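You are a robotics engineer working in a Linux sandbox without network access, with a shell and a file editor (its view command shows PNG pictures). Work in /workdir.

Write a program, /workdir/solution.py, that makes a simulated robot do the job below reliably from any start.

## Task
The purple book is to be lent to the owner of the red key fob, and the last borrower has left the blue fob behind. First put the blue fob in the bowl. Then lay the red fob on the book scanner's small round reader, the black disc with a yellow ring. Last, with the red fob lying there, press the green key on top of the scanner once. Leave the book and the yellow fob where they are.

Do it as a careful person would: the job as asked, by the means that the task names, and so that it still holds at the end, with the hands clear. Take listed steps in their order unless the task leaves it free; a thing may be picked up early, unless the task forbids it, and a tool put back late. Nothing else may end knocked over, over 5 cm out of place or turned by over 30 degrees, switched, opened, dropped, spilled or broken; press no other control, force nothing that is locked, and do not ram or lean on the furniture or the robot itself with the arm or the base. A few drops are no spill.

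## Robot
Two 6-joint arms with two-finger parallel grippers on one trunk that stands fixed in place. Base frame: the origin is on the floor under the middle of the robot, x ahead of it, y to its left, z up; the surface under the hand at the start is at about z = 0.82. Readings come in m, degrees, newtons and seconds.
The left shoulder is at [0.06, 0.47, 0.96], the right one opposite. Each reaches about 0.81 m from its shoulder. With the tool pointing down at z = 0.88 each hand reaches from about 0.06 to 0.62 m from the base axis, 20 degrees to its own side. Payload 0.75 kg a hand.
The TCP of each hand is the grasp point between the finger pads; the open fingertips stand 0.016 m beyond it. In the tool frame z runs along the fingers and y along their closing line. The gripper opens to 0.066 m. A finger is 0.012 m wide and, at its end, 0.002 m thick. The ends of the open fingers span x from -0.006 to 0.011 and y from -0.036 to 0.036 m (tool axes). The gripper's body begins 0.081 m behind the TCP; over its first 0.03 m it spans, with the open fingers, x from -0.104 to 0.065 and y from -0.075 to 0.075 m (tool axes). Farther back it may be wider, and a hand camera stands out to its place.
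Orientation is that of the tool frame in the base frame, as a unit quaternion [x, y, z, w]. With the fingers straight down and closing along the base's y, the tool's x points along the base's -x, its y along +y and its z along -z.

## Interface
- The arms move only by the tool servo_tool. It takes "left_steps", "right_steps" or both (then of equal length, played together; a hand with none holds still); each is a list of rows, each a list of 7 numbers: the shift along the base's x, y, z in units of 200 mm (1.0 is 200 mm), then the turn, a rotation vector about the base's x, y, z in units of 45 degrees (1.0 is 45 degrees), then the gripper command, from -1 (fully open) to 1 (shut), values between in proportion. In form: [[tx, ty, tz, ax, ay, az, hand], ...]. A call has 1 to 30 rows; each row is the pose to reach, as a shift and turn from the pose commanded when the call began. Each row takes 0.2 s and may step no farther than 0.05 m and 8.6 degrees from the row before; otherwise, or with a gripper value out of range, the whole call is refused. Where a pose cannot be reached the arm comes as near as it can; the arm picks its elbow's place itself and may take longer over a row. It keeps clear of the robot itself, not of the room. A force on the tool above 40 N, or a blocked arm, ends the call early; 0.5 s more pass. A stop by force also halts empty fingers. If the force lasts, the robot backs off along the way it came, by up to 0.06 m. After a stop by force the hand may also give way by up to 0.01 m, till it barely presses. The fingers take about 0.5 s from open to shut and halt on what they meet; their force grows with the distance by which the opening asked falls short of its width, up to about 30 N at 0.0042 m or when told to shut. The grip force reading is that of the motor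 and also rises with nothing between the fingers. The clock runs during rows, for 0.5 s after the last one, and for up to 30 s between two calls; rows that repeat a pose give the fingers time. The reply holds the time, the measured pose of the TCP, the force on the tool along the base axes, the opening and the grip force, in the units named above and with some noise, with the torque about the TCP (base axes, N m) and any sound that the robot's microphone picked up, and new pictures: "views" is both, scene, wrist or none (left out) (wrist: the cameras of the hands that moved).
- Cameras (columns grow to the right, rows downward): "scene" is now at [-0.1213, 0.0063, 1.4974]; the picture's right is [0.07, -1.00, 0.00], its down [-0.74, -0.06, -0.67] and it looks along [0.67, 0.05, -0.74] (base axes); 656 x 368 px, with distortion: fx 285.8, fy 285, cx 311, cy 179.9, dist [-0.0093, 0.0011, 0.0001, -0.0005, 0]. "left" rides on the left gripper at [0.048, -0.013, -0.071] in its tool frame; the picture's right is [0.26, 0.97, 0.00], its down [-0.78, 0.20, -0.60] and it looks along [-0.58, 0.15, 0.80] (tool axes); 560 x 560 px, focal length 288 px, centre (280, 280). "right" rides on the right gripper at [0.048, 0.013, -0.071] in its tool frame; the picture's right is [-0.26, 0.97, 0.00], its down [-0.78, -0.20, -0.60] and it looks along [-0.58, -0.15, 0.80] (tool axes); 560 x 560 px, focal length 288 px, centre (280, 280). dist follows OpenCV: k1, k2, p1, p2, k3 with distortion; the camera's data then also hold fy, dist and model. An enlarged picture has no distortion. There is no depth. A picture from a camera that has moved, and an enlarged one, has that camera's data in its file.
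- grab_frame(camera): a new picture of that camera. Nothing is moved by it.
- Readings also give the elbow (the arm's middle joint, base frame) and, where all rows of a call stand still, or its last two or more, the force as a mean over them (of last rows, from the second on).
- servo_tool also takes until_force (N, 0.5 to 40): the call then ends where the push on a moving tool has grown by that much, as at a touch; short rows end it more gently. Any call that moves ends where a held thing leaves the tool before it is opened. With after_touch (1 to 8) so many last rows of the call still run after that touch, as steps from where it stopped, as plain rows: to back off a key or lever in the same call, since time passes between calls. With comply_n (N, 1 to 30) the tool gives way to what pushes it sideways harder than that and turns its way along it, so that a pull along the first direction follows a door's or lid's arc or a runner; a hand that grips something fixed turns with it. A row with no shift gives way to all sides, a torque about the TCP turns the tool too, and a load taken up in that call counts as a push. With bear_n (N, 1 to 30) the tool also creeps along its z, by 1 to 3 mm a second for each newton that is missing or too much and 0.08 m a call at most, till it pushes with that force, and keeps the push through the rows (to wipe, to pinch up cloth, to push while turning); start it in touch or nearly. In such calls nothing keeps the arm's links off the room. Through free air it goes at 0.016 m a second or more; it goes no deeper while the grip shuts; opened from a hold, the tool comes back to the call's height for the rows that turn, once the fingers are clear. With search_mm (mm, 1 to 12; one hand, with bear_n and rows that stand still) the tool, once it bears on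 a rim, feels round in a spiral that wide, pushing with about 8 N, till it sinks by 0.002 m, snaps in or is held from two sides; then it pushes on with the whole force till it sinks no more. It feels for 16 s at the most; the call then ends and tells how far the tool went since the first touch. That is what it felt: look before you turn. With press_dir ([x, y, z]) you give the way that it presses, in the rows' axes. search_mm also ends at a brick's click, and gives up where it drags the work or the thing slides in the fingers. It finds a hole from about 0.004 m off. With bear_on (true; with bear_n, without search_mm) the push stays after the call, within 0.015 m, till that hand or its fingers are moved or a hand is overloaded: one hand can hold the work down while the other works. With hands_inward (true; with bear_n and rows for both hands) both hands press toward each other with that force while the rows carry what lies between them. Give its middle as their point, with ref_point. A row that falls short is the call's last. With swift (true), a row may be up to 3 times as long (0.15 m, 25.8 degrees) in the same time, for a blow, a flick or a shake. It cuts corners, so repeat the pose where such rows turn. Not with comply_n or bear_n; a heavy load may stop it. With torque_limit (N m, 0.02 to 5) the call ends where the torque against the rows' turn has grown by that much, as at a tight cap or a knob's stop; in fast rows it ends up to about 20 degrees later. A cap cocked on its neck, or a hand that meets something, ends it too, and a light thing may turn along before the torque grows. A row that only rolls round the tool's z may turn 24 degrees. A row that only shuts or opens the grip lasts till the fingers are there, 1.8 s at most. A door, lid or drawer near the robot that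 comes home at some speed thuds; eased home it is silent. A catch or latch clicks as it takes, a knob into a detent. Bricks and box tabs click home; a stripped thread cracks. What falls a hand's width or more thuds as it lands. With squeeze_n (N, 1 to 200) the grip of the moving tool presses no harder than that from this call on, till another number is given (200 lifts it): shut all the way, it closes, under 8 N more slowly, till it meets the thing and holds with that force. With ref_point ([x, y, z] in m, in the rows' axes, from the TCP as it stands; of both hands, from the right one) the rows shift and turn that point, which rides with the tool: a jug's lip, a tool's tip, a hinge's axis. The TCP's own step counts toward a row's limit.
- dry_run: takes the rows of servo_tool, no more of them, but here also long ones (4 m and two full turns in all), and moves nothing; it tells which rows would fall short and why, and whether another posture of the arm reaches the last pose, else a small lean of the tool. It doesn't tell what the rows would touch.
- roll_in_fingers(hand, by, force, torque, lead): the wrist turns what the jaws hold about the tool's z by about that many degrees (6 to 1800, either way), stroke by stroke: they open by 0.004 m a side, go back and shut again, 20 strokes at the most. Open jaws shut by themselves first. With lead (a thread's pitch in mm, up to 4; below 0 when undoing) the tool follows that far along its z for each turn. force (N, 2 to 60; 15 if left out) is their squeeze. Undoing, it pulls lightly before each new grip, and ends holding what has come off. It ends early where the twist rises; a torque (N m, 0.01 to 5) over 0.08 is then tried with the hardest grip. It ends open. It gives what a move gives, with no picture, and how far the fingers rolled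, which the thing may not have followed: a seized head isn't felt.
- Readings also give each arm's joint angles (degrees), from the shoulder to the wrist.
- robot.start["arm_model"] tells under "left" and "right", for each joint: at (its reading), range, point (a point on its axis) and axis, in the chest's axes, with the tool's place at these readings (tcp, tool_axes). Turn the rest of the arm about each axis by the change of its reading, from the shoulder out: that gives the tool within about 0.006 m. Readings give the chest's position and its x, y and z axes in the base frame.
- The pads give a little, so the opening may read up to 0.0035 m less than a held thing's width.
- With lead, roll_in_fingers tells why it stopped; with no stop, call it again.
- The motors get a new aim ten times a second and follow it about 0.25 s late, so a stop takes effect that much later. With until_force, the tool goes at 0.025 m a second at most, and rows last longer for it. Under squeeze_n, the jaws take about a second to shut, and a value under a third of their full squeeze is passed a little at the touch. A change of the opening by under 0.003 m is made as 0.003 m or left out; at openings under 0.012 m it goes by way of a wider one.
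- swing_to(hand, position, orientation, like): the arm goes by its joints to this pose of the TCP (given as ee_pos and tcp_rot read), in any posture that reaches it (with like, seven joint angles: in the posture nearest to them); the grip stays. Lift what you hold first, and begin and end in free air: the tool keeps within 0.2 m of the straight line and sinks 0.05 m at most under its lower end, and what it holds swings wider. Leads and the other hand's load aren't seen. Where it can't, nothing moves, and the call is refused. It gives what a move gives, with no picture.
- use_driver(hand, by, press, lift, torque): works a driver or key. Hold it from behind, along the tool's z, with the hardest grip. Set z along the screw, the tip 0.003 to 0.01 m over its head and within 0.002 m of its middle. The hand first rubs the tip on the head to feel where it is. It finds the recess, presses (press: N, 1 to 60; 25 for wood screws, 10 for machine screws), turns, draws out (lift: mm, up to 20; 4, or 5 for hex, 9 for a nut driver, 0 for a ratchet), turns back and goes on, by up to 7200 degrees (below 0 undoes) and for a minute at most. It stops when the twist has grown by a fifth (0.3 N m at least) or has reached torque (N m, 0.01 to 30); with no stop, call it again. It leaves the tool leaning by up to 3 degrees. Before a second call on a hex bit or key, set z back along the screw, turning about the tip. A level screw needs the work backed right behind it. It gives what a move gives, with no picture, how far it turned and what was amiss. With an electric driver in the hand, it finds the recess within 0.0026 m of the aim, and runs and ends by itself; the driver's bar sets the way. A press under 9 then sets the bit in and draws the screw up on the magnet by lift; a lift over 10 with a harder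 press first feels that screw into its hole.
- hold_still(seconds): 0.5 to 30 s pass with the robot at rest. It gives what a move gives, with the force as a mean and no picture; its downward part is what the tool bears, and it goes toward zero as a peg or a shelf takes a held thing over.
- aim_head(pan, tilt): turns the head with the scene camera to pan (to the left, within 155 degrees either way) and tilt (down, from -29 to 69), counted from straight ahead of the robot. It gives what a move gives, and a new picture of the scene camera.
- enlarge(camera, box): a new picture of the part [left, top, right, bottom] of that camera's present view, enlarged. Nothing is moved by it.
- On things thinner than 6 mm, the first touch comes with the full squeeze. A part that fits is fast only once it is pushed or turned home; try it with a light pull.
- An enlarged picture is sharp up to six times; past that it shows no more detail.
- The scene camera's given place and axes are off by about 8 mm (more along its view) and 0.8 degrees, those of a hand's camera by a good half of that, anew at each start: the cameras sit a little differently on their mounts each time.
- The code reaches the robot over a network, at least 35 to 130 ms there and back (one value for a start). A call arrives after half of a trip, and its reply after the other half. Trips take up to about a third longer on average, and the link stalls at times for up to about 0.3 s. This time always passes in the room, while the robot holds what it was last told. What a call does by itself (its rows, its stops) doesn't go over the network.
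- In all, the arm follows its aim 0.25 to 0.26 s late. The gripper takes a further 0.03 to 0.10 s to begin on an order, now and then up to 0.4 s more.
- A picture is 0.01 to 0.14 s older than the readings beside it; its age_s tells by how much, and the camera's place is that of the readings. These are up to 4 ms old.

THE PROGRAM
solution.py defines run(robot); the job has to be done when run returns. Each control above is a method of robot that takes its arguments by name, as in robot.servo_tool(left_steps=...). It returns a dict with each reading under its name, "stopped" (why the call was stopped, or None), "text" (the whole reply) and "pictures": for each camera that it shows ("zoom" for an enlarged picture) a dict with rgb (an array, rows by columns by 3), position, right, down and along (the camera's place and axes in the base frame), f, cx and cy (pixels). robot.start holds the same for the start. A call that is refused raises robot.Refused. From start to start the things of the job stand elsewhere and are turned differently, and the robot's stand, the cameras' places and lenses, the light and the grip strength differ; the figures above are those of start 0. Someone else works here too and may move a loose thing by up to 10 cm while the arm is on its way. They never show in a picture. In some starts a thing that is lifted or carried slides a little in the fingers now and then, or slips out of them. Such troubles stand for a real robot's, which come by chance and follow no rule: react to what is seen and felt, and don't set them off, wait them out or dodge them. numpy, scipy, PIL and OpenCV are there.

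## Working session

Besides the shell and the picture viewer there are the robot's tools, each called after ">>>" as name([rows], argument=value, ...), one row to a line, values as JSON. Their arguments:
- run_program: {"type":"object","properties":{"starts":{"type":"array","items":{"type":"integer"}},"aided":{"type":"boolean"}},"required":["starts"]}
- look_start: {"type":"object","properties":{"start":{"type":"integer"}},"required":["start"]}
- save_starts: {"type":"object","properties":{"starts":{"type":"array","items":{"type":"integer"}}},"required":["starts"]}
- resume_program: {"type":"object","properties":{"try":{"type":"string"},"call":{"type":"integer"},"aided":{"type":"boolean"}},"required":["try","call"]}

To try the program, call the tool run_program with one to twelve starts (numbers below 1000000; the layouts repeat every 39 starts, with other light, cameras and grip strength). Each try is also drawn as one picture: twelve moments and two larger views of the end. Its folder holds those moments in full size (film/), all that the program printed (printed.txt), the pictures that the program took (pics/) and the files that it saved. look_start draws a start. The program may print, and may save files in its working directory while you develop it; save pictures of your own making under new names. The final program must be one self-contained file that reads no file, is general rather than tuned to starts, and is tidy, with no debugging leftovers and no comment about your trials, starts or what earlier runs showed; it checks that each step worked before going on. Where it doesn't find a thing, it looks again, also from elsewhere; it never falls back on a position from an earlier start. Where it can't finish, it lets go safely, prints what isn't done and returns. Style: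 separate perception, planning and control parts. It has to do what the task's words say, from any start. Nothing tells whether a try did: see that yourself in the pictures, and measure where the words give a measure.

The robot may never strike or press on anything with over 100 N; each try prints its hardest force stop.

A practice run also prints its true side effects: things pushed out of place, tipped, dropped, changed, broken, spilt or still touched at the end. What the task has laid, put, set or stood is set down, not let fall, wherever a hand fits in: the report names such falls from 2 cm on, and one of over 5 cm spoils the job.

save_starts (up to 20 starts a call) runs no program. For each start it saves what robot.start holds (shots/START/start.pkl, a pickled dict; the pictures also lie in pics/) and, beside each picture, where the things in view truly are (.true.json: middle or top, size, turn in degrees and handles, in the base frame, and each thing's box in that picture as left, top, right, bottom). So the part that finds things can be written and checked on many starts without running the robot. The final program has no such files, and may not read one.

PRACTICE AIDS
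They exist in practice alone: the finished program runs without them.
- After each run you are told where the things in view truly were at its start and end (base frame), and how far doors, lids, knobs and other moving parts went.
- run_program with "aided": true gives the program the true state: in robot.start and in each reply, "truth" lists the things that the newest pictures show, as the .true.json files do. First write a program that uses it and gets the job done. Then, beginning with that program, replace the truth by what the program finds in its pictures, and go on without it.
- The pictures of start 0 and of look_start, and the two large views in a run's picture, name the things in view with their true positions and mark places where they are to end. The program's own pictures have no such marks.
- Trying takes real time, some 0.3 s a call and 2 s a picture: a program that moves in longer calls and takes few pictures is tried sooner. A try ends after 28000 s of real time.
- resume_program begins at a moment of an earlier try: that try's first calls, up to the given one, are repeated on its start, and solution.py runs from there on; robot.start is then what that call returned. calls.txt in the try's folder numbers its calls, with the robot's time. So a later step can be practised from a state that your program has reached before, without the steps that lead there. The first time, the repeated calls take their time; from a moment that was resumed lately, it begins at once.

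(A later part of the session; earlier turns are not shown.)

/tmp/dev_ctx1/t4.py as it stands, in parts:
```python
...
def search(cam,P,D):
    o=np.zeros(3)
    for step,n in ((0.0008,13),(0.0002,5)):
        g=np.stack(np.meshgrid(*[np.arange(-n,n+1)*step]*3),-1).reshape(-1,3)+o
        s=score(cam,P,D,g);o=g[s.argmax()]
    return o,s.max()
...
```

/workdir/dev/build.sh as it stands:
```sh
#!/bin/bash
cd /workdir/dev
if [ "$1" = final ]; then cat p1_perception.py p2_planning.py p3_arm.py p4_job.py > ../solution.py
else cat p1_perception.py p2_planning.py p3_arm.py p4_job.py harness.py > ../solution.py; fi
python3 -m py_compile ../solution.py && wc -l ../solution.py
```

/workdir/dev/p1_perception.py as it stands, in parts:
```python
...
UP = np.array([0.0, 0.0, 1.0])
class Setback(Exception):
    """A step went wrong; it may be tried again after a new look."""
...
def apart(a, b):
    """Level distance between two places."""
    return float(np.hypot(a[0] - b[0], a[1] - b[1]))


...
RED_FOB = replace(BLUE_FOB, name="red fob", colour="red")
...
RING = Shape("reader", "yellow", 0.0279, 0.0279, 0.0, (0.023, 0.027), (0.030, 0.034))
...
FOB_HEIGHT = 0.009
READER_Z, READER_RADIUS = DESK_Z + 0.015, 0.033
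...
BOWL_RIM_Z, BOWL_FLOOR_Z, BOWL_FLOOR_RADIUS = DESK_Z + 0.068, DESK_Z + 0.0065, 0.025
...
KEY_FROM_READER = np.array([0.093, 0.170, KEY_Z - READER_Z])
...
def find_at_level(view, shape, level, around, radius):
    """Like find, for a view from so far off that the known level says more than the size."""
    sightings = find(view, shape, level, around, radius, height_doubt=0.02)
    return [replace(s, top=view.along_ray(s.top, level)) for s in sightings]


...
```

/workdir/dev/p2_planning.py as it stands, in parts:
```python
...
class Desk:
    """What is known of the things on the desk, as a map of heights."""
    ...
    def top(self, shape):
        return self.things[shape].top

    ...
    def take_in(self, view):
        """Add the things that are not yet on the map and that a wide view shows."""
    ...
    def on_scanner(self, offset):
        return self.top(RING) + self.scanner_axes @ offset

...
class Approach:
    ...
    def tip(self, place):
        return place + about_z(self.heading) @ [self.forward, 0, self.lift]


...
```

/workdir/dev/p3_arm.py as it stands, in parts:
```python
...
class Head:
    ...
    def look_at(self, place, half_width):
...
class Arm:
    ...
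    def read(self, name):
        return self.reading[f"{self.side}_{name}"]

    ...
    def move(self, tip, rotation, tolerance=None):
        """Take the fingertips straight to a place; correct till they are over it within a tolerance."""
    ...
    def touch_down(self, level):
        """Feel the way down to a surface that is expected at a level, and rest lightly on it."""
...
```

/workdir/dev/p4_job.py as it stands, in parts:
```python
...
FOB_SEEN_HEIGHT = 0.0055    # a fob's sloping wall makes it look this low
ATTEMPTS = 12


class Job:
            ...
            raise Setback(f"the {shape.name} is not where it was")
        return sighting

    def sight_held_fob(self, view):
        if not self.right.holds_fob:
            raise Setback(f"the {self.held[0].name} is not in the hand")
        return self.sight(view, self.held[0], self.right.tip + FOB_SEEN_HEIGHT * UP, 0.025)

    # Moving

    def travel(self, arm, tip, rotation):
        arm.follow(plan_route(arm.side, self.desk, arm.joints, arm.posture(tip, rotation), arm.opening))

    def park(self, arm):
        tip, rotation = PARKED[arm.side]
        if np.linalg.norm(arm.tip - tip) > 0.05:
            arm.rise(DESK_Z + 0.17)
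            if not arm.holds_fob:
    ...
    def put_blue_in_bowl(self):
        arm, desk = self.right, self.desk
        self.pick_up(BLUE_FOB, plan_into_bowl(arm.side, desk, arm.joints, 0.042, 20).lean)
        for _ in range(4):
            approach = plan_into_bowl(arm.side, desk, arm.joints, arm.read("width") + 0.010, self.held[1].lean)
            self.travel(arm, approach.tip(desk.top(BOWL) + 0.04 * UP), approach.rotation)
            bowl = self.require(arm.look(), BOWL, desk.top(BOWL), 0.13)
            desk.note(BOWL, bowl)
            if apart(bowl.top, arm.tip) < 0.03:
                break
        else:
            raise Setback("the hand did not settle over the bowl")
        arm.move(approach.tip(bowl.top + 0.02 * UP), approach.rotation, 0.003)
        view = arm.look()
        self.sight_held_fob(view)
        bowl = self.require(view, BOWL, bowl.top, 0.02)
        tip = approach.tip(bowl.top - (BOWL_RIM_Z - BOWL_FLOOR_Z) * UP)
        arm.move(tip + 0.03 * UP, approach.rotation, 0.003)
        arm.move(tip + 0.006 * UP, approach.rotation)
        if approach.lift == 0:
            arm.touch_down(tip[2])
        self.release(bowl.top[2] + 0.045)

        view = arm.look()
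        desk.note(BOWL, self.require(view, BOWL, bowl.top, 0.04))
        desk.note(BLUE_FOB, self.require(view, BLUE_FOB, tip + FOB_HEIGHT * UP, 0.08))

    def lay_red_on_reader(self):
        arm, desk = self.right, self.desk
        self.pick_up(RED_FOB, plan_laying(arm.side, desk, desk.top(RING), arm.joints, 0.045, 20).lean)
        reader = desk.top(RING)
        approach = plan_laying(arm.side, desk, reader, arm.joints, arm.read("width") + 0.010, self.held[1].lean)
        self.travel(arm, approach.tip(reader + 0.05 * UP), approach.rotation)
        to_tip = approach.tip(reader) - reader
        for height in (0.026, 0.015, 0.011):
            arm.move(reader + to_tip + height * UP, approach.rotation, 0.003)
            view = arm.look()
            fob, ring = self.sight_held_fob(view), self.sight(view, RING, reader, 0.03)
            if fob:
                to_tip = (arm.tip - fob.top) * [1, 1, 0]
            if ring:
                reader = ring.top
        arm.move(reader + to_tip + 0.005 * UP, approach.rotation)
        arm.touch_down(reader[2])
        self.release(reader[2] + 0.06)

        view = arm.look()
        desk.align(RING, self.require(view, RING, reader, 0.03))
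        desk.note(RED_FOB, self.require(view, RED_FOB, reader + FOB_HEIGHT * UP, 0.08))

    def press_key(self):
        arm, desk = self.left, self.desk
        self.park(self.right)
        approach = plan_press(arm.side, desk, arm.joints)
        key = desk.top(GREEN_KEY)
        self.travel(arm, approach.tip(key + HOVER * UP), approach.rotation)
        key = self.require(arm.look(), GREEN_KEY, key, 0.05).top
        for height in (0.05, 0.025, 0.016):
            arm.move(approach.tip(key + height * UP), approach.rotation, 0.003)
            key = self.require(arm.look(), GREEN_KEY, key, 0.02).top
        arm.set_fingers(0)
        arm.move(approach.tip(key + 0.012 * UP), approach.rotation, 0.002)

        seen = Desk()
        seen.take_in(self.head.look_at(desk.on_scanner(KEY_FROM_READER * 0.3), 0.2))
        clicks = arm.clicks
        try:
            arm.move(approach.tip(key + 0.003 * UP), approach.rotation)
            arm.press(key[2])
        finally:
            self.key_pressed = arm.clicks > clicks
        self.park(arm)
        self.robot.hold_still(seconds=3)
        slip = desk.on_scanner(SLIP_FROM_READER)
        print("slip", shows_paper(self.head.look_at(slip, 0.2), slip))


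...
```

```bash
cd /workdir; cut -c1-215 runs/008_start0/trace.txt | head -190
```

```text
>> survey
   1 l 0.8 tip [0.2789 0.0877 1.15  ] q [ 60  29  27   0 126  60] dq [ 0.   0.2 -0.6 -0.1  0.5 -0. ] F [-9.8, 17.4, -16.9] w 0.0659 0.1
>> travel left [0.3  0.42 1.1 ]
   3 l 8.7 tip [0.2974 0.4232 1.1058] q [  23  -31  109  -14   89 -138] dq [-0.1  1.6 -2.1 -0.1  2.8 -0.2] F [8.5, -5.2, 10.2] w 0.0659 0.0
   4 r 9.5 tip [ 0.257  -0.1369  1.1502] q [ 60  11  55   0 115  60] dq [-0.   0.1 -0.2  0.1  0.2  0. ] F [-1.5, -0.9, -0.5] w 0.0659 0.0
>> travel right [ 0.32 -0.42  1.1 ]
   6 r 17.2 tip [ 0.3181 -0.4214  1.1029] q [  23  -26  106  -16   89 -128] dq [ 0.   1.7 -1.7  0.1  2.3 -0.1] F [9.8, 6.2, 9.3] w 0.0659 0.0
   map 8 reader [ 0.4436 -0.111   0.835 ] 81 0.88; green key [0.5353 0.0624 0.94  ] 180 0.86; bowl [ 0.4713 -0.2459  0.888 ] 123 1.00; blue fob [ 0.442  -0.1106  0.844 ] 178 0.97; red fob [ 0.3053 -0.1707  0.829 ] 5
>> put_blue_in_bowl
   plan Approach(heading=-10, lean=20, opening=0.042, cost=np.float64(0.7144582071925347), forward=-0.004, lift=0.0)
>> pick_up 20 blue fob
   plan Approach(heading=np.float64(357.9108852749806), lean=20, opening=np.float64(0.05160000000000001), cost=np.float64(0.01942571796030516), forward=-0.004, lift=0.0)
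>> travel right [ 0.438  -0.1104  0.925 ]
   9 r 23.7 tip [ 0.4336 -0.1131  0.9195] q [  50   26   80  -17   64 -122] dq [-0.1 -0.  -0.3  0.2  2.6 -0.2] F [-13.1, -15.6, -1.2] w 0.0659 0.0
 look 10 right tip [ 0.4338 -0.1129  0.9196] mount [-3.6  1.4 -4.6] 0.7
   sight reader: [ 0.4309 -0.1081  0.8357] yaw 77 sup 1.00
   sight blue fob: [ 0.4313 -0.1081  0.8443] yaw 180 sup 0.99
   plan Approach(heading=np.float64(359.9250600639476), lean=20, opening=np.float64(0.05160000000000001), cost=np.float64(0.00240036341809405), forward=-0.004, lift=0.0)
>> move [ 0.4273 -0.1081  0.8938] 0.003
   11 r 25.9 tip [ 0.4273 -0.1072  0.8948] q [  51   26   84  -18   58 -121] dq [-0.1  0.  -1.3  0.8  2.8 -0.8] F [4.0, 4.6, 5.3] w 0.0521 0.1
 look 12 right tip [ 0.4272 -0.1073  0.8944] mount [-3.6  1.4 -4.6] 0.7
   sight blue fob: [ 0.4326 -0.1105  0.8433] yaw 178 sup 1.00
>> move [ 0.4286 -0.1105  0.8628] 0.003
   13 r 27.8 tip [ 0.4289 -0.1097  0.8627] q [  50   28   87  -19   53 -120] dq [ 0.1 -0.1 -1.   0.8  2.2 -0.9] F [3.0, 3.9, 6.0] w 0.0521 0.2
 look 14 right tip [ 0.4288 -0.1099  0.8624] mount [-3.6  1.4 -4.6] 0.7
   sight blue fob: [ 0.435  -0.1129  0.8418] yaw 178 sup 0.99
>> move [ 0.431  -0.1129  0.8503] 0.003
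   15 r 29.6 tip [ 0.4313 -0.1142  0.8491] q [  50   30   88  -20   51 -119] dq [-0.   0.  -1.   0.7  2.3 -0.9] F [-4.8, -4.1, 3.4] w 0.0521 0.0
 look 16 right tip [ 0.4313 -0.1144  0.8487] mount [-3.6  1.4 -4.6] 0.7
   sight blue fob: [ 0.4361 -0.1133  0.8414] yaw 178 sup 0.94
>> move [ 0.4321 -0.1133  0.8399]
   17 r 31.3 tip [ 0.4319 -0.1135  0.8407] q [  50   30   88  -20   50 -118] dq [-0.  -0.1 -1.   0.6  2.5 -0.7] F [3.4, 4.0, 5.1] w 0.0521 0.0
>> touch_down 0.8359119163637705
   18 r 32.3 tip [ 0.4317 -0.1136  0.8392] q [  50   30   89  -20   50 -118] dq [ 0.  -0.3 -0.8  0.6  2.4 -0.5] F [2.9, 3.9, 5.6] w 0.0521 0.0
   19 r 33.2 tip [ 0.4318 -0.1135  0.8364] q [  50   31   89  -20   49 -118] dq [ 0.  -0.2 -0.9  0.6  2.4 -0.5] F [3.3, 3.7, 6.5] w 0.0521 0.1
   20 r 34.2 tip [ 0.432  -0.1137  0.835 ] q [  50   31   89  -21   49 -118] dq [ 0.  -0.4 -0.8  0.5  2.4 -0.6] F [2.2, 3.6, 9.0] w 0.0518 0.1
   21 r 35.1 tip [ 0.432  -0.1135  0.8348] q [  50   31   89  -21   49 -118] dq [ 0.  -0.6 -1.   0.6  2.7 -0.6] F [2.3, 4.7, 11.6] w 0.0513 0.1
   22 r 36.1 tip [ 0.4319 -0.1137  0.8349] q [  50   31   89  -21   49 -118] dq [ 0.  -0.1 -0.7  0.3  2.1 -0.3] F [0.3, 0.0, 4.4] w 0.0518 0.1
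   23 r 37.6 tip [ 0.4313 -0.1139  0.8351] q [  50   31   89  -21   49 -118] dq [ 0.1 -0.1 -0.7  0.4  2.3 -0.8] F [1.5, 4.5, 5.3] w 0.0319 30.1
   24 r 38.8 tip [ 0.4313 -0.1141  0.8655] q [  50   28   87  -19   54 -121] dq [-0.   2.4 -0.4  0.5  2.1 -0.7] F [0.8, 1.6, -9.3] w 0.0316 29.8
   plan Approach(heading=-10, lean=20, opening=0.041600000000000005, cost=np.float64(0.7171906705274229), forward=-0.004, lift=0.0)
>> travel right [ 0.4547 -0.2423  0.928 ]
   25 r 41.6 tip [ 0.455  -0.2408  0.9314] q [  37   13   98  -18   57 -125] dq [ 0.2  2.3 -1.6  0.3  2.8 -0.3] F [15.0, 12.3, -0.3] w 0.0316 30.0
 look 26 right tip [ 0.4549 -0.2409  0.9313] mount [-3.6  1.4 -4.6] 0.7
   sight bowl: [ 0.457  -0.2403  0.8849] yaw 151 sup 0.72
>> move [ 0.4531 -0.2396  0.9049] 0.003
   27 r 43.6 tip [ 0.4536 -0.2405  0.9088] q [  37   14  101  -18   52 -123] dq [-0.1 -0.1 -1.5  0.7  2.8 -0.6] F [2.9, 2.1, 6.5] w 0.0316 29.9
 look 28 right tip [ 0.4534 -0.2404  0.9085] mount [-3.6  1.4 -4.6] 0.7
   sight blue fob: [ 0.4592 -0.242   0.9155] yaw 165 sup 0.93
   sight bowl: [ 0.4579 -0.2419  0.885 ] yaw 149 sup 0.62
>> move [ 0.454  -0.2412  0.8535] 0.003
   29 r 45.8 tip [ 0.4512 -0.2416  0.8526] q [  37   19  105  -21   44 -120] dq [-0.1 -0.4 -0.7  0.6  2.4 -0.5] F [2.2, 0.9, 7.1] w 0.0316 29.7
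>> move [ 0.454  -0.2412  0.8295]
   30 r 46.7 tip [ 0.4534 -0.2416  0.832 ] q [  37   21  107  -22   40 -118] dq [-0.1 -1.1 -0.3  1.   2.  -1.1] F [2.6, 3.1, 9.2] w 0.0316 30.1
>> touch_down 0.8234613780106287
   31 r 47.7 tip [ 0.4544 -0.2415  0.8318] q [  36   21  106  -22   40 -118] dq [-0.1 -1.2 -0.5  1.1  2.2 -1.2] F [0.6, 0.2, 11.3] w 0.0316 29.6
   32 r 48.6 tip [ 0.4552 -0.2413  0.8312] q [  36   21  106  -22   40 -118] dq [-0.2 -1.4 -0.6  1.2  2.3 -1.5] F [-2.2, -1.0, 12.3] w 0.0316 30.2
   33 r 49.6 tip [ 0.4568 -0.2416  0.831 ] q [  36   21  106  -23   39 -117] dq [-0.3 -1.7 -0.6  1.   2.3 -1.2] F [-1.3, -2.6, 14.0] w 0.0316 29.4
   34 r 50.5 tip [ 0.4575 -0.2421  0.8304] q [  36   21  106  -23   39 -117] dq [-0.3 -1.9 -0.7  0.7  2.5 -0.8] F [-2.0, -3.4, 18.3] w 0.0313 30.3
   35 r 51.5 tip [ 0.4575 -0.2422  0.8304] q [  36   21  106  -23   39 -117] dq [-0.3 -1.3 -0.5  0.5  1.8 -0.9] F [-5.9, -5.7, 10.0] w 0.0313 29.9
>> release 0.9299613780106287
   36 r 53.0 tip [ 0.4565 -0.2428  0.8286] q [  36   22  106  -23   39 -117] dq [-0.3 -1.1 -0.5  0.5  2.  -0.6] F [-2.6, -5.1, 9.1] w 0.0402 0.1
   37 r 55.0 tip [ 0.459  -0.2433  0.9238] q [  36   13   98  -18   55 -125] dq [-0.2  1.9 -0.1  0.3  1.8 -0.6] F [-1.4, -0.4, -9.2] w 0.0413 0.1
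   38 r 56.5 tip [ 0.4594 -0.2433  0.9252] q [  36   13   98  -18   56 -125] dq [-0.2  1.9 -0.3  0.3  2.  -0.8] F [-0.6, -0.9, -9.3] w 0.0659 0.1
 look 39 right tip [ 0.4596 -0.2433  0.9256] mount [-3.6  1.6 -4.6] 0.77
   sight bowl: [ 0.4547 -0.2365  0.8858] yaw 164 sup 0.81
   sight blue fob: [ 0.4557 -0.2323  0.8279] yaw 165 sup 1.00
>> lay_red_on_reader
   plan Approach(heading=0, lean=20, opening=0.045, cost=np.float64(0.007471376905551826), forward=-0.004, lift=0.0)
>> pick_up 20 red fob
   plan Approach(heading=np.float64(233.8600203203059), lean=20, opening=np.float64(0.05160000000000001), cost=np.float64(0.41300612673877307), forward=-0.004, lift=0.0)
>> travel right [ 0.295  -0.1646  0.91  ]
   40 r 62.6 tip [ 0.2955 -0.1637  0.9104] q [53 22 87  0 89 -1] dq [-0.5 -1.   1.2  0.5 -0.1 -0.4] F [-9.7, -14.6, -2.6] w 0.0659 0.2
 look 41 right tip [ 0.2955 -0.1635  0.9105] mount [-4.   0.8 -4.6] 0.77
   sight reader: [ 0.4337 -0.1131  0.8312] yaw 72 sup 1.00
   sight red fob: [ 0.2927 -0.1622  0.8319] yaw 46 sup 1.00
   plan Approach(heading=np.float64(226.28123090843326), lean=20, opening=np.float64(0.05160000000000001), cost=np.float64(0.01913637673711706), forward=-0.004, lift=0.0)
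>> move [ 0.2955 -0.1593  0.8814] 0.003
   42 r 64.9 tip [ 0.2949 -0.1591  0.8814] q [52 26 87  2 86  5] dq [-0.2 -1.2  0.8  0.5 -0.1 -0.6] F [2.3, 1.7, 5.7] w 0.0521 0.0
 look 43 right tip [ 0.2948 -0.1592  0.8806] mount [-4.   0.8 -4.6] 0.77
   sight red fob: None
>> survey
   44 r 67.4 tip [ 0.2958 -0.1587  0.9874] q [ 52  21  74   2 105   6] dq [-0.4  1.3  1.   0.7 -0.1 -0.2] F [-0.1, 0.1, -8.6] w 0.0521 0.0
   45 r 69.0 tip [ 0.2963 -0.1584  0.9894] q [ 52  21  74   2 105   6] dq [-0.4  1.3  0.6  0.8  0.2 -0.2] F [-1.8, -0.6, -8.3] w 0.0659 0.0
>> travel right [ 0.32 -0.42  1.1 ]
   47 r 74.9 tip [ 0.3201 -0.4232  1.1108] q [  23  -26  105  -16   89 -129] dq [-0.5  1.8 -2.1  0.5  2.5 -0.8] F [10.5, 6.2, 9.3] w 0.0659 0.0
   map 49 reader [ 0.4438 -0.1112  0.835 ] 92 1.00; green key [0.5357 0.0624 0.94  ] -180 1.00; bowl [ 0.4684 -0.2419  0.888 ] 73 0.94; blue fob [ 0.472  -0.2411  0.8355] 175 0.92; red fob [ 0.3033 -0.2407  0.829 ] 
>> lay_red_on_reader
   plan Approach(heading=0, lean=20, opening=0.045, cost=np.float64(0.013253610742498551), forward=-0.004, lift=0.0)
>> pick_up 20 red fob
   plan Approach(heading=np.float64(233.6416401528773), lean=20, opening=np.float64(0.05160000000000001), cost=np.float64(0.4025863199165317), forward=-0.004, lift=0.0)
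>> travel right [ 0.3057 -0.2375  0.91  ]
   50 r 82.1 tip [ 0.2994 -0.2403  0.9051] q [ 45  14 102  -3  84  -7] dq [-0.6 -1.2  1.3  0.5  0.  -0.8] F [-10.8, -11.0, -2.1] w 0.0659 0.1
 look 51 right tip [ 0.2994 -0.24    0.9052] mount [-4.   0.6 -4.8] 0.78
   sight reader: [ 0.4387 -0.1146  0.8377] yaw 71 sup 0.65
   sight red fob: [ 0.2916 -0.2296  0.831 ] yaw 46 sup 1.00
   plan Approach(heading=np.float64(226.1150002175778), lean=20, opening=np.float64(0.05160000000000001), cost=np.float64(0.024186690028560113), forward=-0.004, lift=0.0)
>> move [ 0.2944 -0.2267  0.8805] 0.003
   52 r 84.5 tip [ 0.2945 -0.2278  0.8802] q [ 46  17 102   0  81   0] dq [-0.7 -1.3  1.4  0.5  0.3 -0.9] F [-8.0, -9.9, 1.3] w 0.0521 0.0
 look 53 right tip [ 0.2946 -0.2276  0.8802] mount [-4.   0.6 -4.8] 0.78
   sight red fob: [ 0.2923 -0.2309  0.8306] yaw 46 sup 1.00
>> move [ 0.2951 -0.228   0.8501] 0.003
   54 r 86.5 tip [ 0.2938 -0.2265  0.8515] q [ 46  20 104   0  76   0] dq [-0.6 -1.6  0.9  0.7  0.1 -0.3] F [3.1, 2.9, 7.4] w 0.0521 0.1
 look 55 right tip [ 0.2936 -0.2266  0.8513] mount [-4.   0.6 -4.8] 0.78
   sight red fob: [ 0.2938 -0.2324  0.8299] yaw 46 sup 0.99
>> move [ 0.2965 -0.2296  0.8384] 0.003
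   56 r 88.3 tip [ 0.2964 -0.2291  0.8381] q [ 46  22 104   0  74  -1] dq [-0.3 -1.5  0.7  0.8  0.3 -0.6] F [2.1, 4.0, 6.3] w 0.0521 0.0
 look 57 right tip [ 0.2963 -0.2293  0.8379] mount [-4.   0.6 -4.8] 0.78
   sight red fob: [ 0.2943 -0.2329  0.8298] yaw 46 sup 0.99
>> move [ 0.2971 -0.23    0.8283]
   58 r 90.0 tip [ 0.2974 -0.2292  0.8278] q [ 46  23 104   0  73   0] dq [-0.1 -1.2  0.4  0.6  0.5 -0.7] F [2.8, 2.8, 6.9] w 0.0521 0.0
>> touch_down 0.8242673372045023
   59 r 91.0 tip [ 0.2974 -0.2301  0.8255] q [ 46  23 105   0  72   0] dq [-0.2 -1.3  0.5  0.6  0.4 -0.7] F [1.4, 2.8, 6.3] w 0.0521 0.2
   60 r 92.0 tip [ 0.2975 -0.2299  0.8234] q [ 46  23 105   0  72   0] dq [-0.3 -1.3  0.5  0.7  0.5 -0.6] F [2.6, 2.5, 6.2] w 0.0521 0.2
   61 r 92.9 tip [ 0.2975 -0.2297  0.8225] q [ 46  23 105   0  72   0] dq [-0.2 -1.6  0.5  0.6  0.6 -0.8] F [5.3, 5.7, 15.1] w 0.0518 0.0
   62 r 93.8 tip [ 0.2977 -0.2296  0.8224] q [ 45  23 105   0  72  -1] dq [-0.4 -1.9  0.4  0.8  1.  -1.2] F [1.3, 3.0, 19.0] w 0.0518 0.0
   63 r 94.8 tip [ 0.2977 -0.2297  0.8225] q [ 45  23 105   0  72  -1] dq [-0.4 -1.3  0.6  0.8  0.3 -1.1] F [-1.1, 0.6, 8.7] w 0.0521 0.0
   64 r 96.3 tip [ 0.2975 -0.2297  0.8224] q [ 45  23 105   0  72   0] dq [-0.4 -1.3  0.6  0.9  0.2 -0.7] F [-0.5, 0.6, 8.9] w 0.0321 29.9
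   65 r 97.5 tip [ 0.2976 -0.2307  0.8571] q [ 45  20 103   0  78   0] dq [-0.5  1.   1.1  0.8  0.1 -0.6] F [-0.7, -0.9, -9.3] w 0.0321 29.3
   plan Approach(heading=120, lean=20, opening=0.0421, cost=np.float64(0.30544566227806), forward=-0.004, lift=0.0)
>> travel right [ 0.4458 -0.1147  0.885 ]
   66 r 102.5 tip [ 0.4466 -0.117   0.8843] q [35 35 70 19 73 90] dq [ 0.1 -1.4  1.2 -0.9 -0.4  0.5] F [3.9, 2.5, 6.9] w 0.0321 29.6
>> move [ 0.4458 -0.1147  0.861 ] 0.003
   67 r 103.5 tip [ 0.4451 -0.1137  0.8611] q [35 38 71 21 71 88] dq [ 0.3 -1.2  0.8 -1.2 -0.   0.8] F [5.7, 2.6, 5.7] w 0.0321 29.3
 look 68 right tip [ 0.445  -0.1138  0.8608] mount [-4.   0.6 -4.8] 0.78
   sight red fob: [ 0.4415 -0.1094  0.8664] yaw 116 sup 0.85
   sight reader: [ 0.4394 -0.1077  0.8431] yaw -156 sup 0.64
>> move [ 0.4429 -0.1121  0.8581] 0.003
   69 r 105.3 tip [ 0.4421 -0.1123  0.8562] q [35 38 72 21 70 88] dq [ 0.1  0.7  1.1 -0.9 -0.3  0.5] F [16.3, 10.3, -0.7] w 0.0321 29.3
 look 70 right tip [ 0.442  -0.1122  0.8563] mount [-4.   0.6 -4.8] 0.78
   sight red fob: [ 0.4387 -0.108   0.8609] yaw 115 sup 0.88
   sight reader: [ 0.4396 -0.1082  0.8421] yaw -153 sup 0.78
>> move [ 0.4429 -0.1124  0.8531] 0.003
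   71 r 107.1 tip [ 0.4419 -0.113   0.8515] q [35 38 73 21 69 87] dq [ 0.1 -1.3  1.8 -0.4 -0.9  0.2] F [-1.2, -1.2, 2.4] w 0.0321 29.4
 look 72 right tip [ 0.4419 -0.1131  0.8513] mount [-4.   0.6 -4.8] 0.78
   sight red fob: [ 0.4384 -0.1091  0.8559] yaw 115 sup 0.90
   sight reader: [ 0.4399 -0.1085  0.8418] yaw -145 sup 0.76
>> move [ 0.4434 -0.1125  0.8468]
   73 r 108.9 tip [ 0.4442 -0.1127  0.8493] q [35 38 72 21 69 88] dq [ 0.1 -1.5  2.2 -0.8 -0.5  0.5] F [-17.8, -12.5, 0.5] w 0.0319 29.2
>> touch_down 0.8418125606350108
   74 r 109.8 tip [ 0.4445 -0.1128  0.8469] q [35 38 72 21 69 88] dq [ 0.1 -1.4  2.1 -1.  -0.4  0.6] F [-13.9, -9.7, 1.9] w 0.0319 29.1
   75 r 110.8 tip [ 0.4452 -0.1124  0.8461] q [35 39 72 21 68 88] dq [ 0.1 -1.5  1.9 -0.9 -0.4  0.6] F [-13.3, -9.8, 5.2] w 0.0319 29.1
   76 r 111.7 tip [ 0.4455 -0.1121  0.8461] q [35 39 72 21 68 87] dq [ 0.1 -1.7  1.7 -1.  -0.1  0.7] F [-13.3, -10.5, 6.8] w 0.0319 29.6
   77 r 112.7 tip [ 0.4465 -0.1108  0.846 ] q [35 39 72 21 68 87] dq [ 0.2 -1.8  1.4 -1.  -0.1  0.7] F [-7.9, -7.6, 9.4] w 0.0319 28.8
   78 r 113.7 tip [ 0.4473 -0.1101  0.8461] q [35 39 72 21 68 87] dq [ 0.1 -2.   1.3 -0.8 -0.   0.5] F [-5.3, -5.9, 13.0] w 0.0319 28.6
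   79 r 114.6 tip [ 0.4473 -0.1101  0.8461] q [35 39 72 21 68 87] dq [ 0.1 -1.6  1.6 -0.7 -0.7  0.3] F [-8.3, -7.0, 6.1] w 0.0319 29.1
>> release 0.9018125606350107
   80 r 116.2 tip [ 0.4463 -0.1108  0.8422] q [35 39 72 21 68 87] dq [ 0.1 -1.2  1.6 -0.7 -0.6  0.4] F [-9.4, -6.9, 2.4] w 0.0418 0.0
   81 r 117.5 tip [ 0.4459 -0.1128  0.8946] q [35 36 67 20 76 91] dq [ 0.1  1.1  2.1 -0.8 -0.6  0.2] F [-1.6, -1.2, -8.8] w 0.0418 0.1
   82 r 119.1 tip [ 0.4464 -0.1126  0.8959] q [35 36 67 20 77 90] dq [ 0.1  1.1  1.9 -0.7 -0.4  0.1] F [3.5, 3.0, -6.8] w 0.0659 0.0
 look 83 right tip [ 0.4465 -0.1125  0.8963] mount [-4.6  1.2 -4.8] 0.77
   sight reader: [ 0.4379 -0.1055  0.8434] yaw -146 sup 1.00
   sight red fob: [ 0.4401 -0.1027  0.8517] yaw 120 sup 0.89
>> press_key
   84 r 121.8 tip [ 0.4478 -0.1118  0.9905] q [35 34 52 19 92 96] dq [ 0.  -0.6  1.9 -0.6 -0.7  0.1] F [-17.6, -11.1, -9.1] w 0.0659 0.1
>> travel right [ 0.32 -0.42  1.1 ]
   86 r 130.7 tip [ 0.3188 -0.4202  1.1132] q [  23  -26  104  -15   90 -129] dq [-0.4  1.7 -2.   0.3  2.  -0.8] F [10.4, 5.1, 7.3] w 0.0659 0.1
   plan Approach(heading=-30, lean=35, opening=0.0, cost=np.float64(0.7095241409661455), forward=-0.002, lift=0.0)
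>> travel left [0.5281 0.0691 1.03  ]
   87 l 135.1 tip [0.525  0.0694 1.0219] q [  44   29   59   -9   59 -163] dq [ 0.1 -0.1 -0.5 -1.1  2.4  0.9] F [-16.8, 17.6, -7.5] w 0.0659 0.0
 look 88 left tip [0.525  0.069  1.0219] mount [-6.2 -1.2 11.6] 0.5
   sight green key: [0.5323 0.0622 0.9385] yaw -165 sup 1.00
>> move [0.5306 0.0632 0.9885] 0.003
   89 l 137.4 tip [0.5309 0.062  0.9897] q [  44   31   63  -10   53 -163] dq [ 0.1  0.3 -2.1 -0.7  3.6  0.2] F [3.1, -3.2, 7.4] w 0.0659 0.1
 look 90 left tip [0.5309 0.062  0.9894] mount [-6.2 -1.2 11.8] 0.48
   sight green key: [0.5326 0.0617 0.9387] yaw -168 sup 0.94
>> move [0.5308 0.0627 0.9637] 0.003
   91 l 139.8 tip [0.5304 0.0625 0.9638] q [  44   31   68  -11   47 -162] dq [ 0.1  0.1 -1.7 -1.   3.1  0.2] F [3.9, -3.1, 7.1] w 0.0659 0.1
 look 92 left tip [0.5303 0.0625 0.9633] mount [-6.2 -1.2 12. ] 0.54
   sight green key: [0.5322 0.0612 0.9384] yaw -167 sup 0.89
>> move [0.5305 0.0622 0.9544] 0.003
   93 l 141.9 tip [0.5295 0.0623 0.9545] q [  44   31   69  -11   46 -161] dq [ 0.1 -0.  -1.5 -0.9  3.1  0.5] F [4.1, -2.5, 7.2] w 0.0659 0.2
 look 94 left tip [0.5293 0.0625 0.9539] mount [-6.2 -1.4 11.8] 0.53
   sight green key: [0.5321 0.061  0.9385] yaw -168 sup 0.94
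   95 l 144.7 tip [0.5289 0.0625 0.9527] q [  44   31   69  -11   46 -161] dq [ 0.1 -0.  -1.2 -0.9  2.9  0.4] F [3.0, -3.7, 5.8] w 0.0 23.1
>> move [0.5304 0.062  0.9505] 0.002
   96 l 145.7 tip [0.5292 0.0619 0.9511] q [  44   32   69  -11   46 -161] dq [ 0.2 -0.2 -1.2 -0.7  3.2  0.5] F [2.1, -0.5, 6.1] w 0.0 23.1
   map 98 
>> move [0.5304 0.062  0.9415]
   99 l 148.2 tip [0.5293 0.0621 0.9409] q [  44   32   70  -11   44 -161] dq [ 0.2 -0.2 -1.4 -0.8  3.4  0.6] F [3.3, -2.8, 7.1] w 0.0 23.1
>> press 0.9384694224948983
   100 l 149.2 tip [0.53   0.0616 0.9391] q [  44   32   70  -11   44 -161] dq [ 0.2 -0.2 -1.6 -0.7  3.4  0.6] F [1.6, -1.2, 7.0] w 0.0 23.3
   !! 101 servo_tool None ['heard: click']
   101 l 150.1 tip [0.5301 0.0617 0.9369] q [  44   32   71  -12   43 -160] dq [ 0.3 -0.3 -1.4 -1.1  3.3  0.9] F [3.6, -3.3, 8.7] w 0.0 23.5
   102 l 151.1 tip [0.5307 0.0614 0.9365] q [  44   32   71  -12   43 -160] dq [ 0.3 -0.5 -1.4 -1.2  3.1  0.9] F [5.7, -5.9, 11.4] w 0.0 23.7
   103 l 152.6 tip [0.5315 0.0607 0.9827] q [  44   31   64  -10   51 -162] dq [ 0.2  2.3 -0.6 -1.2  2.8  0.9] F [-2.9, 2.3, -9.3] w 0.0 23.0
   104 l 154.4 tip [0.5317 0.0598 0.985 ] q [  44   31   63  -10   51 -163] dq [ 0.2  2.2 -1.  -0.7  2.9  0.4] F [0.1, 1.0, -7.0] w 0.0659 0.0
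>> travel left [0.3  0.42 1.1 ]
   105 l 158.7 tip [0.3002 0.4173 1.1085] q [  23  -32  110  -13   86 -139] dq [ 0.1  1.6 -2.3 -0.3  2.6 -0.3] F [7.5, -5.9, 6.0] w 0.0659 0.1
>> survey
```

```bash
cd /workdir/dev; python3 - <<'EOF'
s=open('p4_job.py').read()
s=s.replace('''        tip = approach.tip(bowl.top - (BOWL_RIM_Z - BOWL_FLOOR_Z) * UP)
''','''        tip = approach.tip(bowl.top - (BOWL_RIM_Z - BOWL_FLOOR_Z - 2 * FOB_DROOP) * UP)
''')
s=s.replace('''        arm.move(reader + to_tip + 0.005 * UP, approach.rotation)
        arm.touch_down(reader[2])
''','''        arm.move(reader + to_tip + 0.007 * UP, approach.rotation)
        arm.touch_down(reader[2] + FOB_DROOP)
''')
s=s.replace('''ATTEMPTS = 12
''','''FOB_DROOP = 0.003           # a held fob touches down this much before the fingertips
ATTEMPTS = 12
''')
s=s.replace('''        seen = Desk()
        seen.take_in(self.head.look_at(desk.on_scanner(KEY_FROM_READER * 0.3), 0.2))
''','''        self.confirm_red_on_reader()
''')
s=s.replace('''    # Moving
''','''    def confirm_red_on_reader(self):
        reader = self.desk.top(RING)
        view = self.head.look_at(reader, 0.18)
        rings = find_at_level(view, RING, READER_Z, reader, 0.05)
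        fobs = find_at_level(view, RED_FOB, READER_Z + FOB_HEIGHT, reader, 0.05)
        if not (rings and fobs and apart(rings[0].top, fobs[0].top) < 0.015):
            raise Setback("the red fob is not seen on the reader")

    # Moving
''')
open('p4_job.py','w').write(s)
EOF
./build.sh
cat > summ.py <<'EOF'
import sys,re,numpy as np
def vec(t): return np.array([float(x) for x in t.replace(',',' ').split()])
for d in sys.argv[1:]:
    L=open(d+'/trace.txt').read().split('\n');out=[];mount={};sup={};minq3=999;maxF=0
    for i,l in enumerate(L):
        m=re.match(r' look \d+ (\w+) tip .* mount \[(.*)\] (.*)',l)
        if m: mount[m[1]]=(vec(m[2]).tolist(),float(m[3]))
        m=re.match(r'   sight (.*): \[.*sup (.*)',l)
        if m: sup[m[1]]=min(sup.get(m[1],1),float(m[2]))
        m=re.search(r' q \[(.*?)\] dq .* F \[(.*?)\]',l)
        if m and int(l.split()[0])>8: minq3=min(minq3,vec(m[1])[2]);maxF=max(maxF,np.linalg.norm(vec(m[2])))
        if l.startswith(('>> touch_down','>> press 0')):
            lev=float(l.split()[2]);zs=[];fs=[];ws=[]
            for k in L[i+1:]:
                if k.startswith('   !!'): continue
                m=re.search(r'tip \[(.*?)\] q.* F \[(.*?)\] w (\S+) (\S+)',k)
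                if not m or (ws and abs(float(m[3])-ws[0])>0.004) or (zs and vec(m[1])[2]>zs[-1]+0.01): break
                zs.append(vec(m[1])[2]);fs.append(vec(m[2])[2]);ws.append(float(m[3]))
            if zs: out.append(f"{'K' if 'press' in l else 'o' if ws[0]>0.046 else 'h'}:{(min(zs)-lev)*1e3:+.1f}/{max(fs):.0f}N/{len(zs)}"+(f"/w{float(m[3])*1e3:.0f}" if m and ws[0]>0.046 else ''))
    print(d.split('/')[-1],' '.join(out),'| R',*mount.get('right',''),'L',*mount.get('left',''),'| q3',minq3,'F',round(maxF),{k[:3]:v for k,v in sup.items()})
EOF
cd ..; python3 dev/summ.py runs/008*
```

```text
1113 ../solution.py
008_start0 o:-1.1/12N/5/w32 h:+6.9/18N/5 o:-1.9/19N/5/w32 h:+4.2/13N/6 K:-2.0/11N/3 | R [-4.6, 1.2, -4.8] 0.77 L [-6.2, -1.4, 11.8] 0.53 | q3 52.0 F 25 {'rea': 0.64, 'blu': 0.93, 'bow': 0.62, 'red': 0.85, 'gre': 0.89}
008_start1 o:-0.7/12N/5/w32 h:+2.8/13N/5 o:-2.2/18N/6/w32 h:-0.4/10N/6 K:-2.8/10N/3 | R [5.2, 3.4, -5.4] 0.69 L [-3.2, 3.2, 7.4] 0.58 | q3 43.0 F 34 {'rea': 0.71, 'blu': 0.9, 'bow': 0.71, 'red': 0.81, 'gre': 0.83}
008_start2 o:-0.8/10N/5/w32 h:+3.2/13N/5 o:+2.2/12N/3/w44 h:+1.0/8N/6 K:-1.8/15N/3 | R [-2.2, -1.2, -2.2] 0.77 L [-5.0, -4.0, -6.0] 0.66 | q3 36.0 F 33 {'rea': 0.69, 'blu': 0.88, 'bow': 0.67, 'red': 0.69, 'gre': 0.9}
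008_start3 o:+0.0/12N/4/w32 h:+5.0/14N/7 o:+1.5/14N/4/w32 h:+1.7/9N/6 K:-2.1/13N/3 | R [1.0, -1.2, -2.4] 0.75 L [-0.8, -7.8, -1.8] 0.47 | q3 38.0 F 30 {'rea': 0.64, 'blu': 0.82, 'bow': 0.69, 'red': 0.76, 'gre': 0.89}
```

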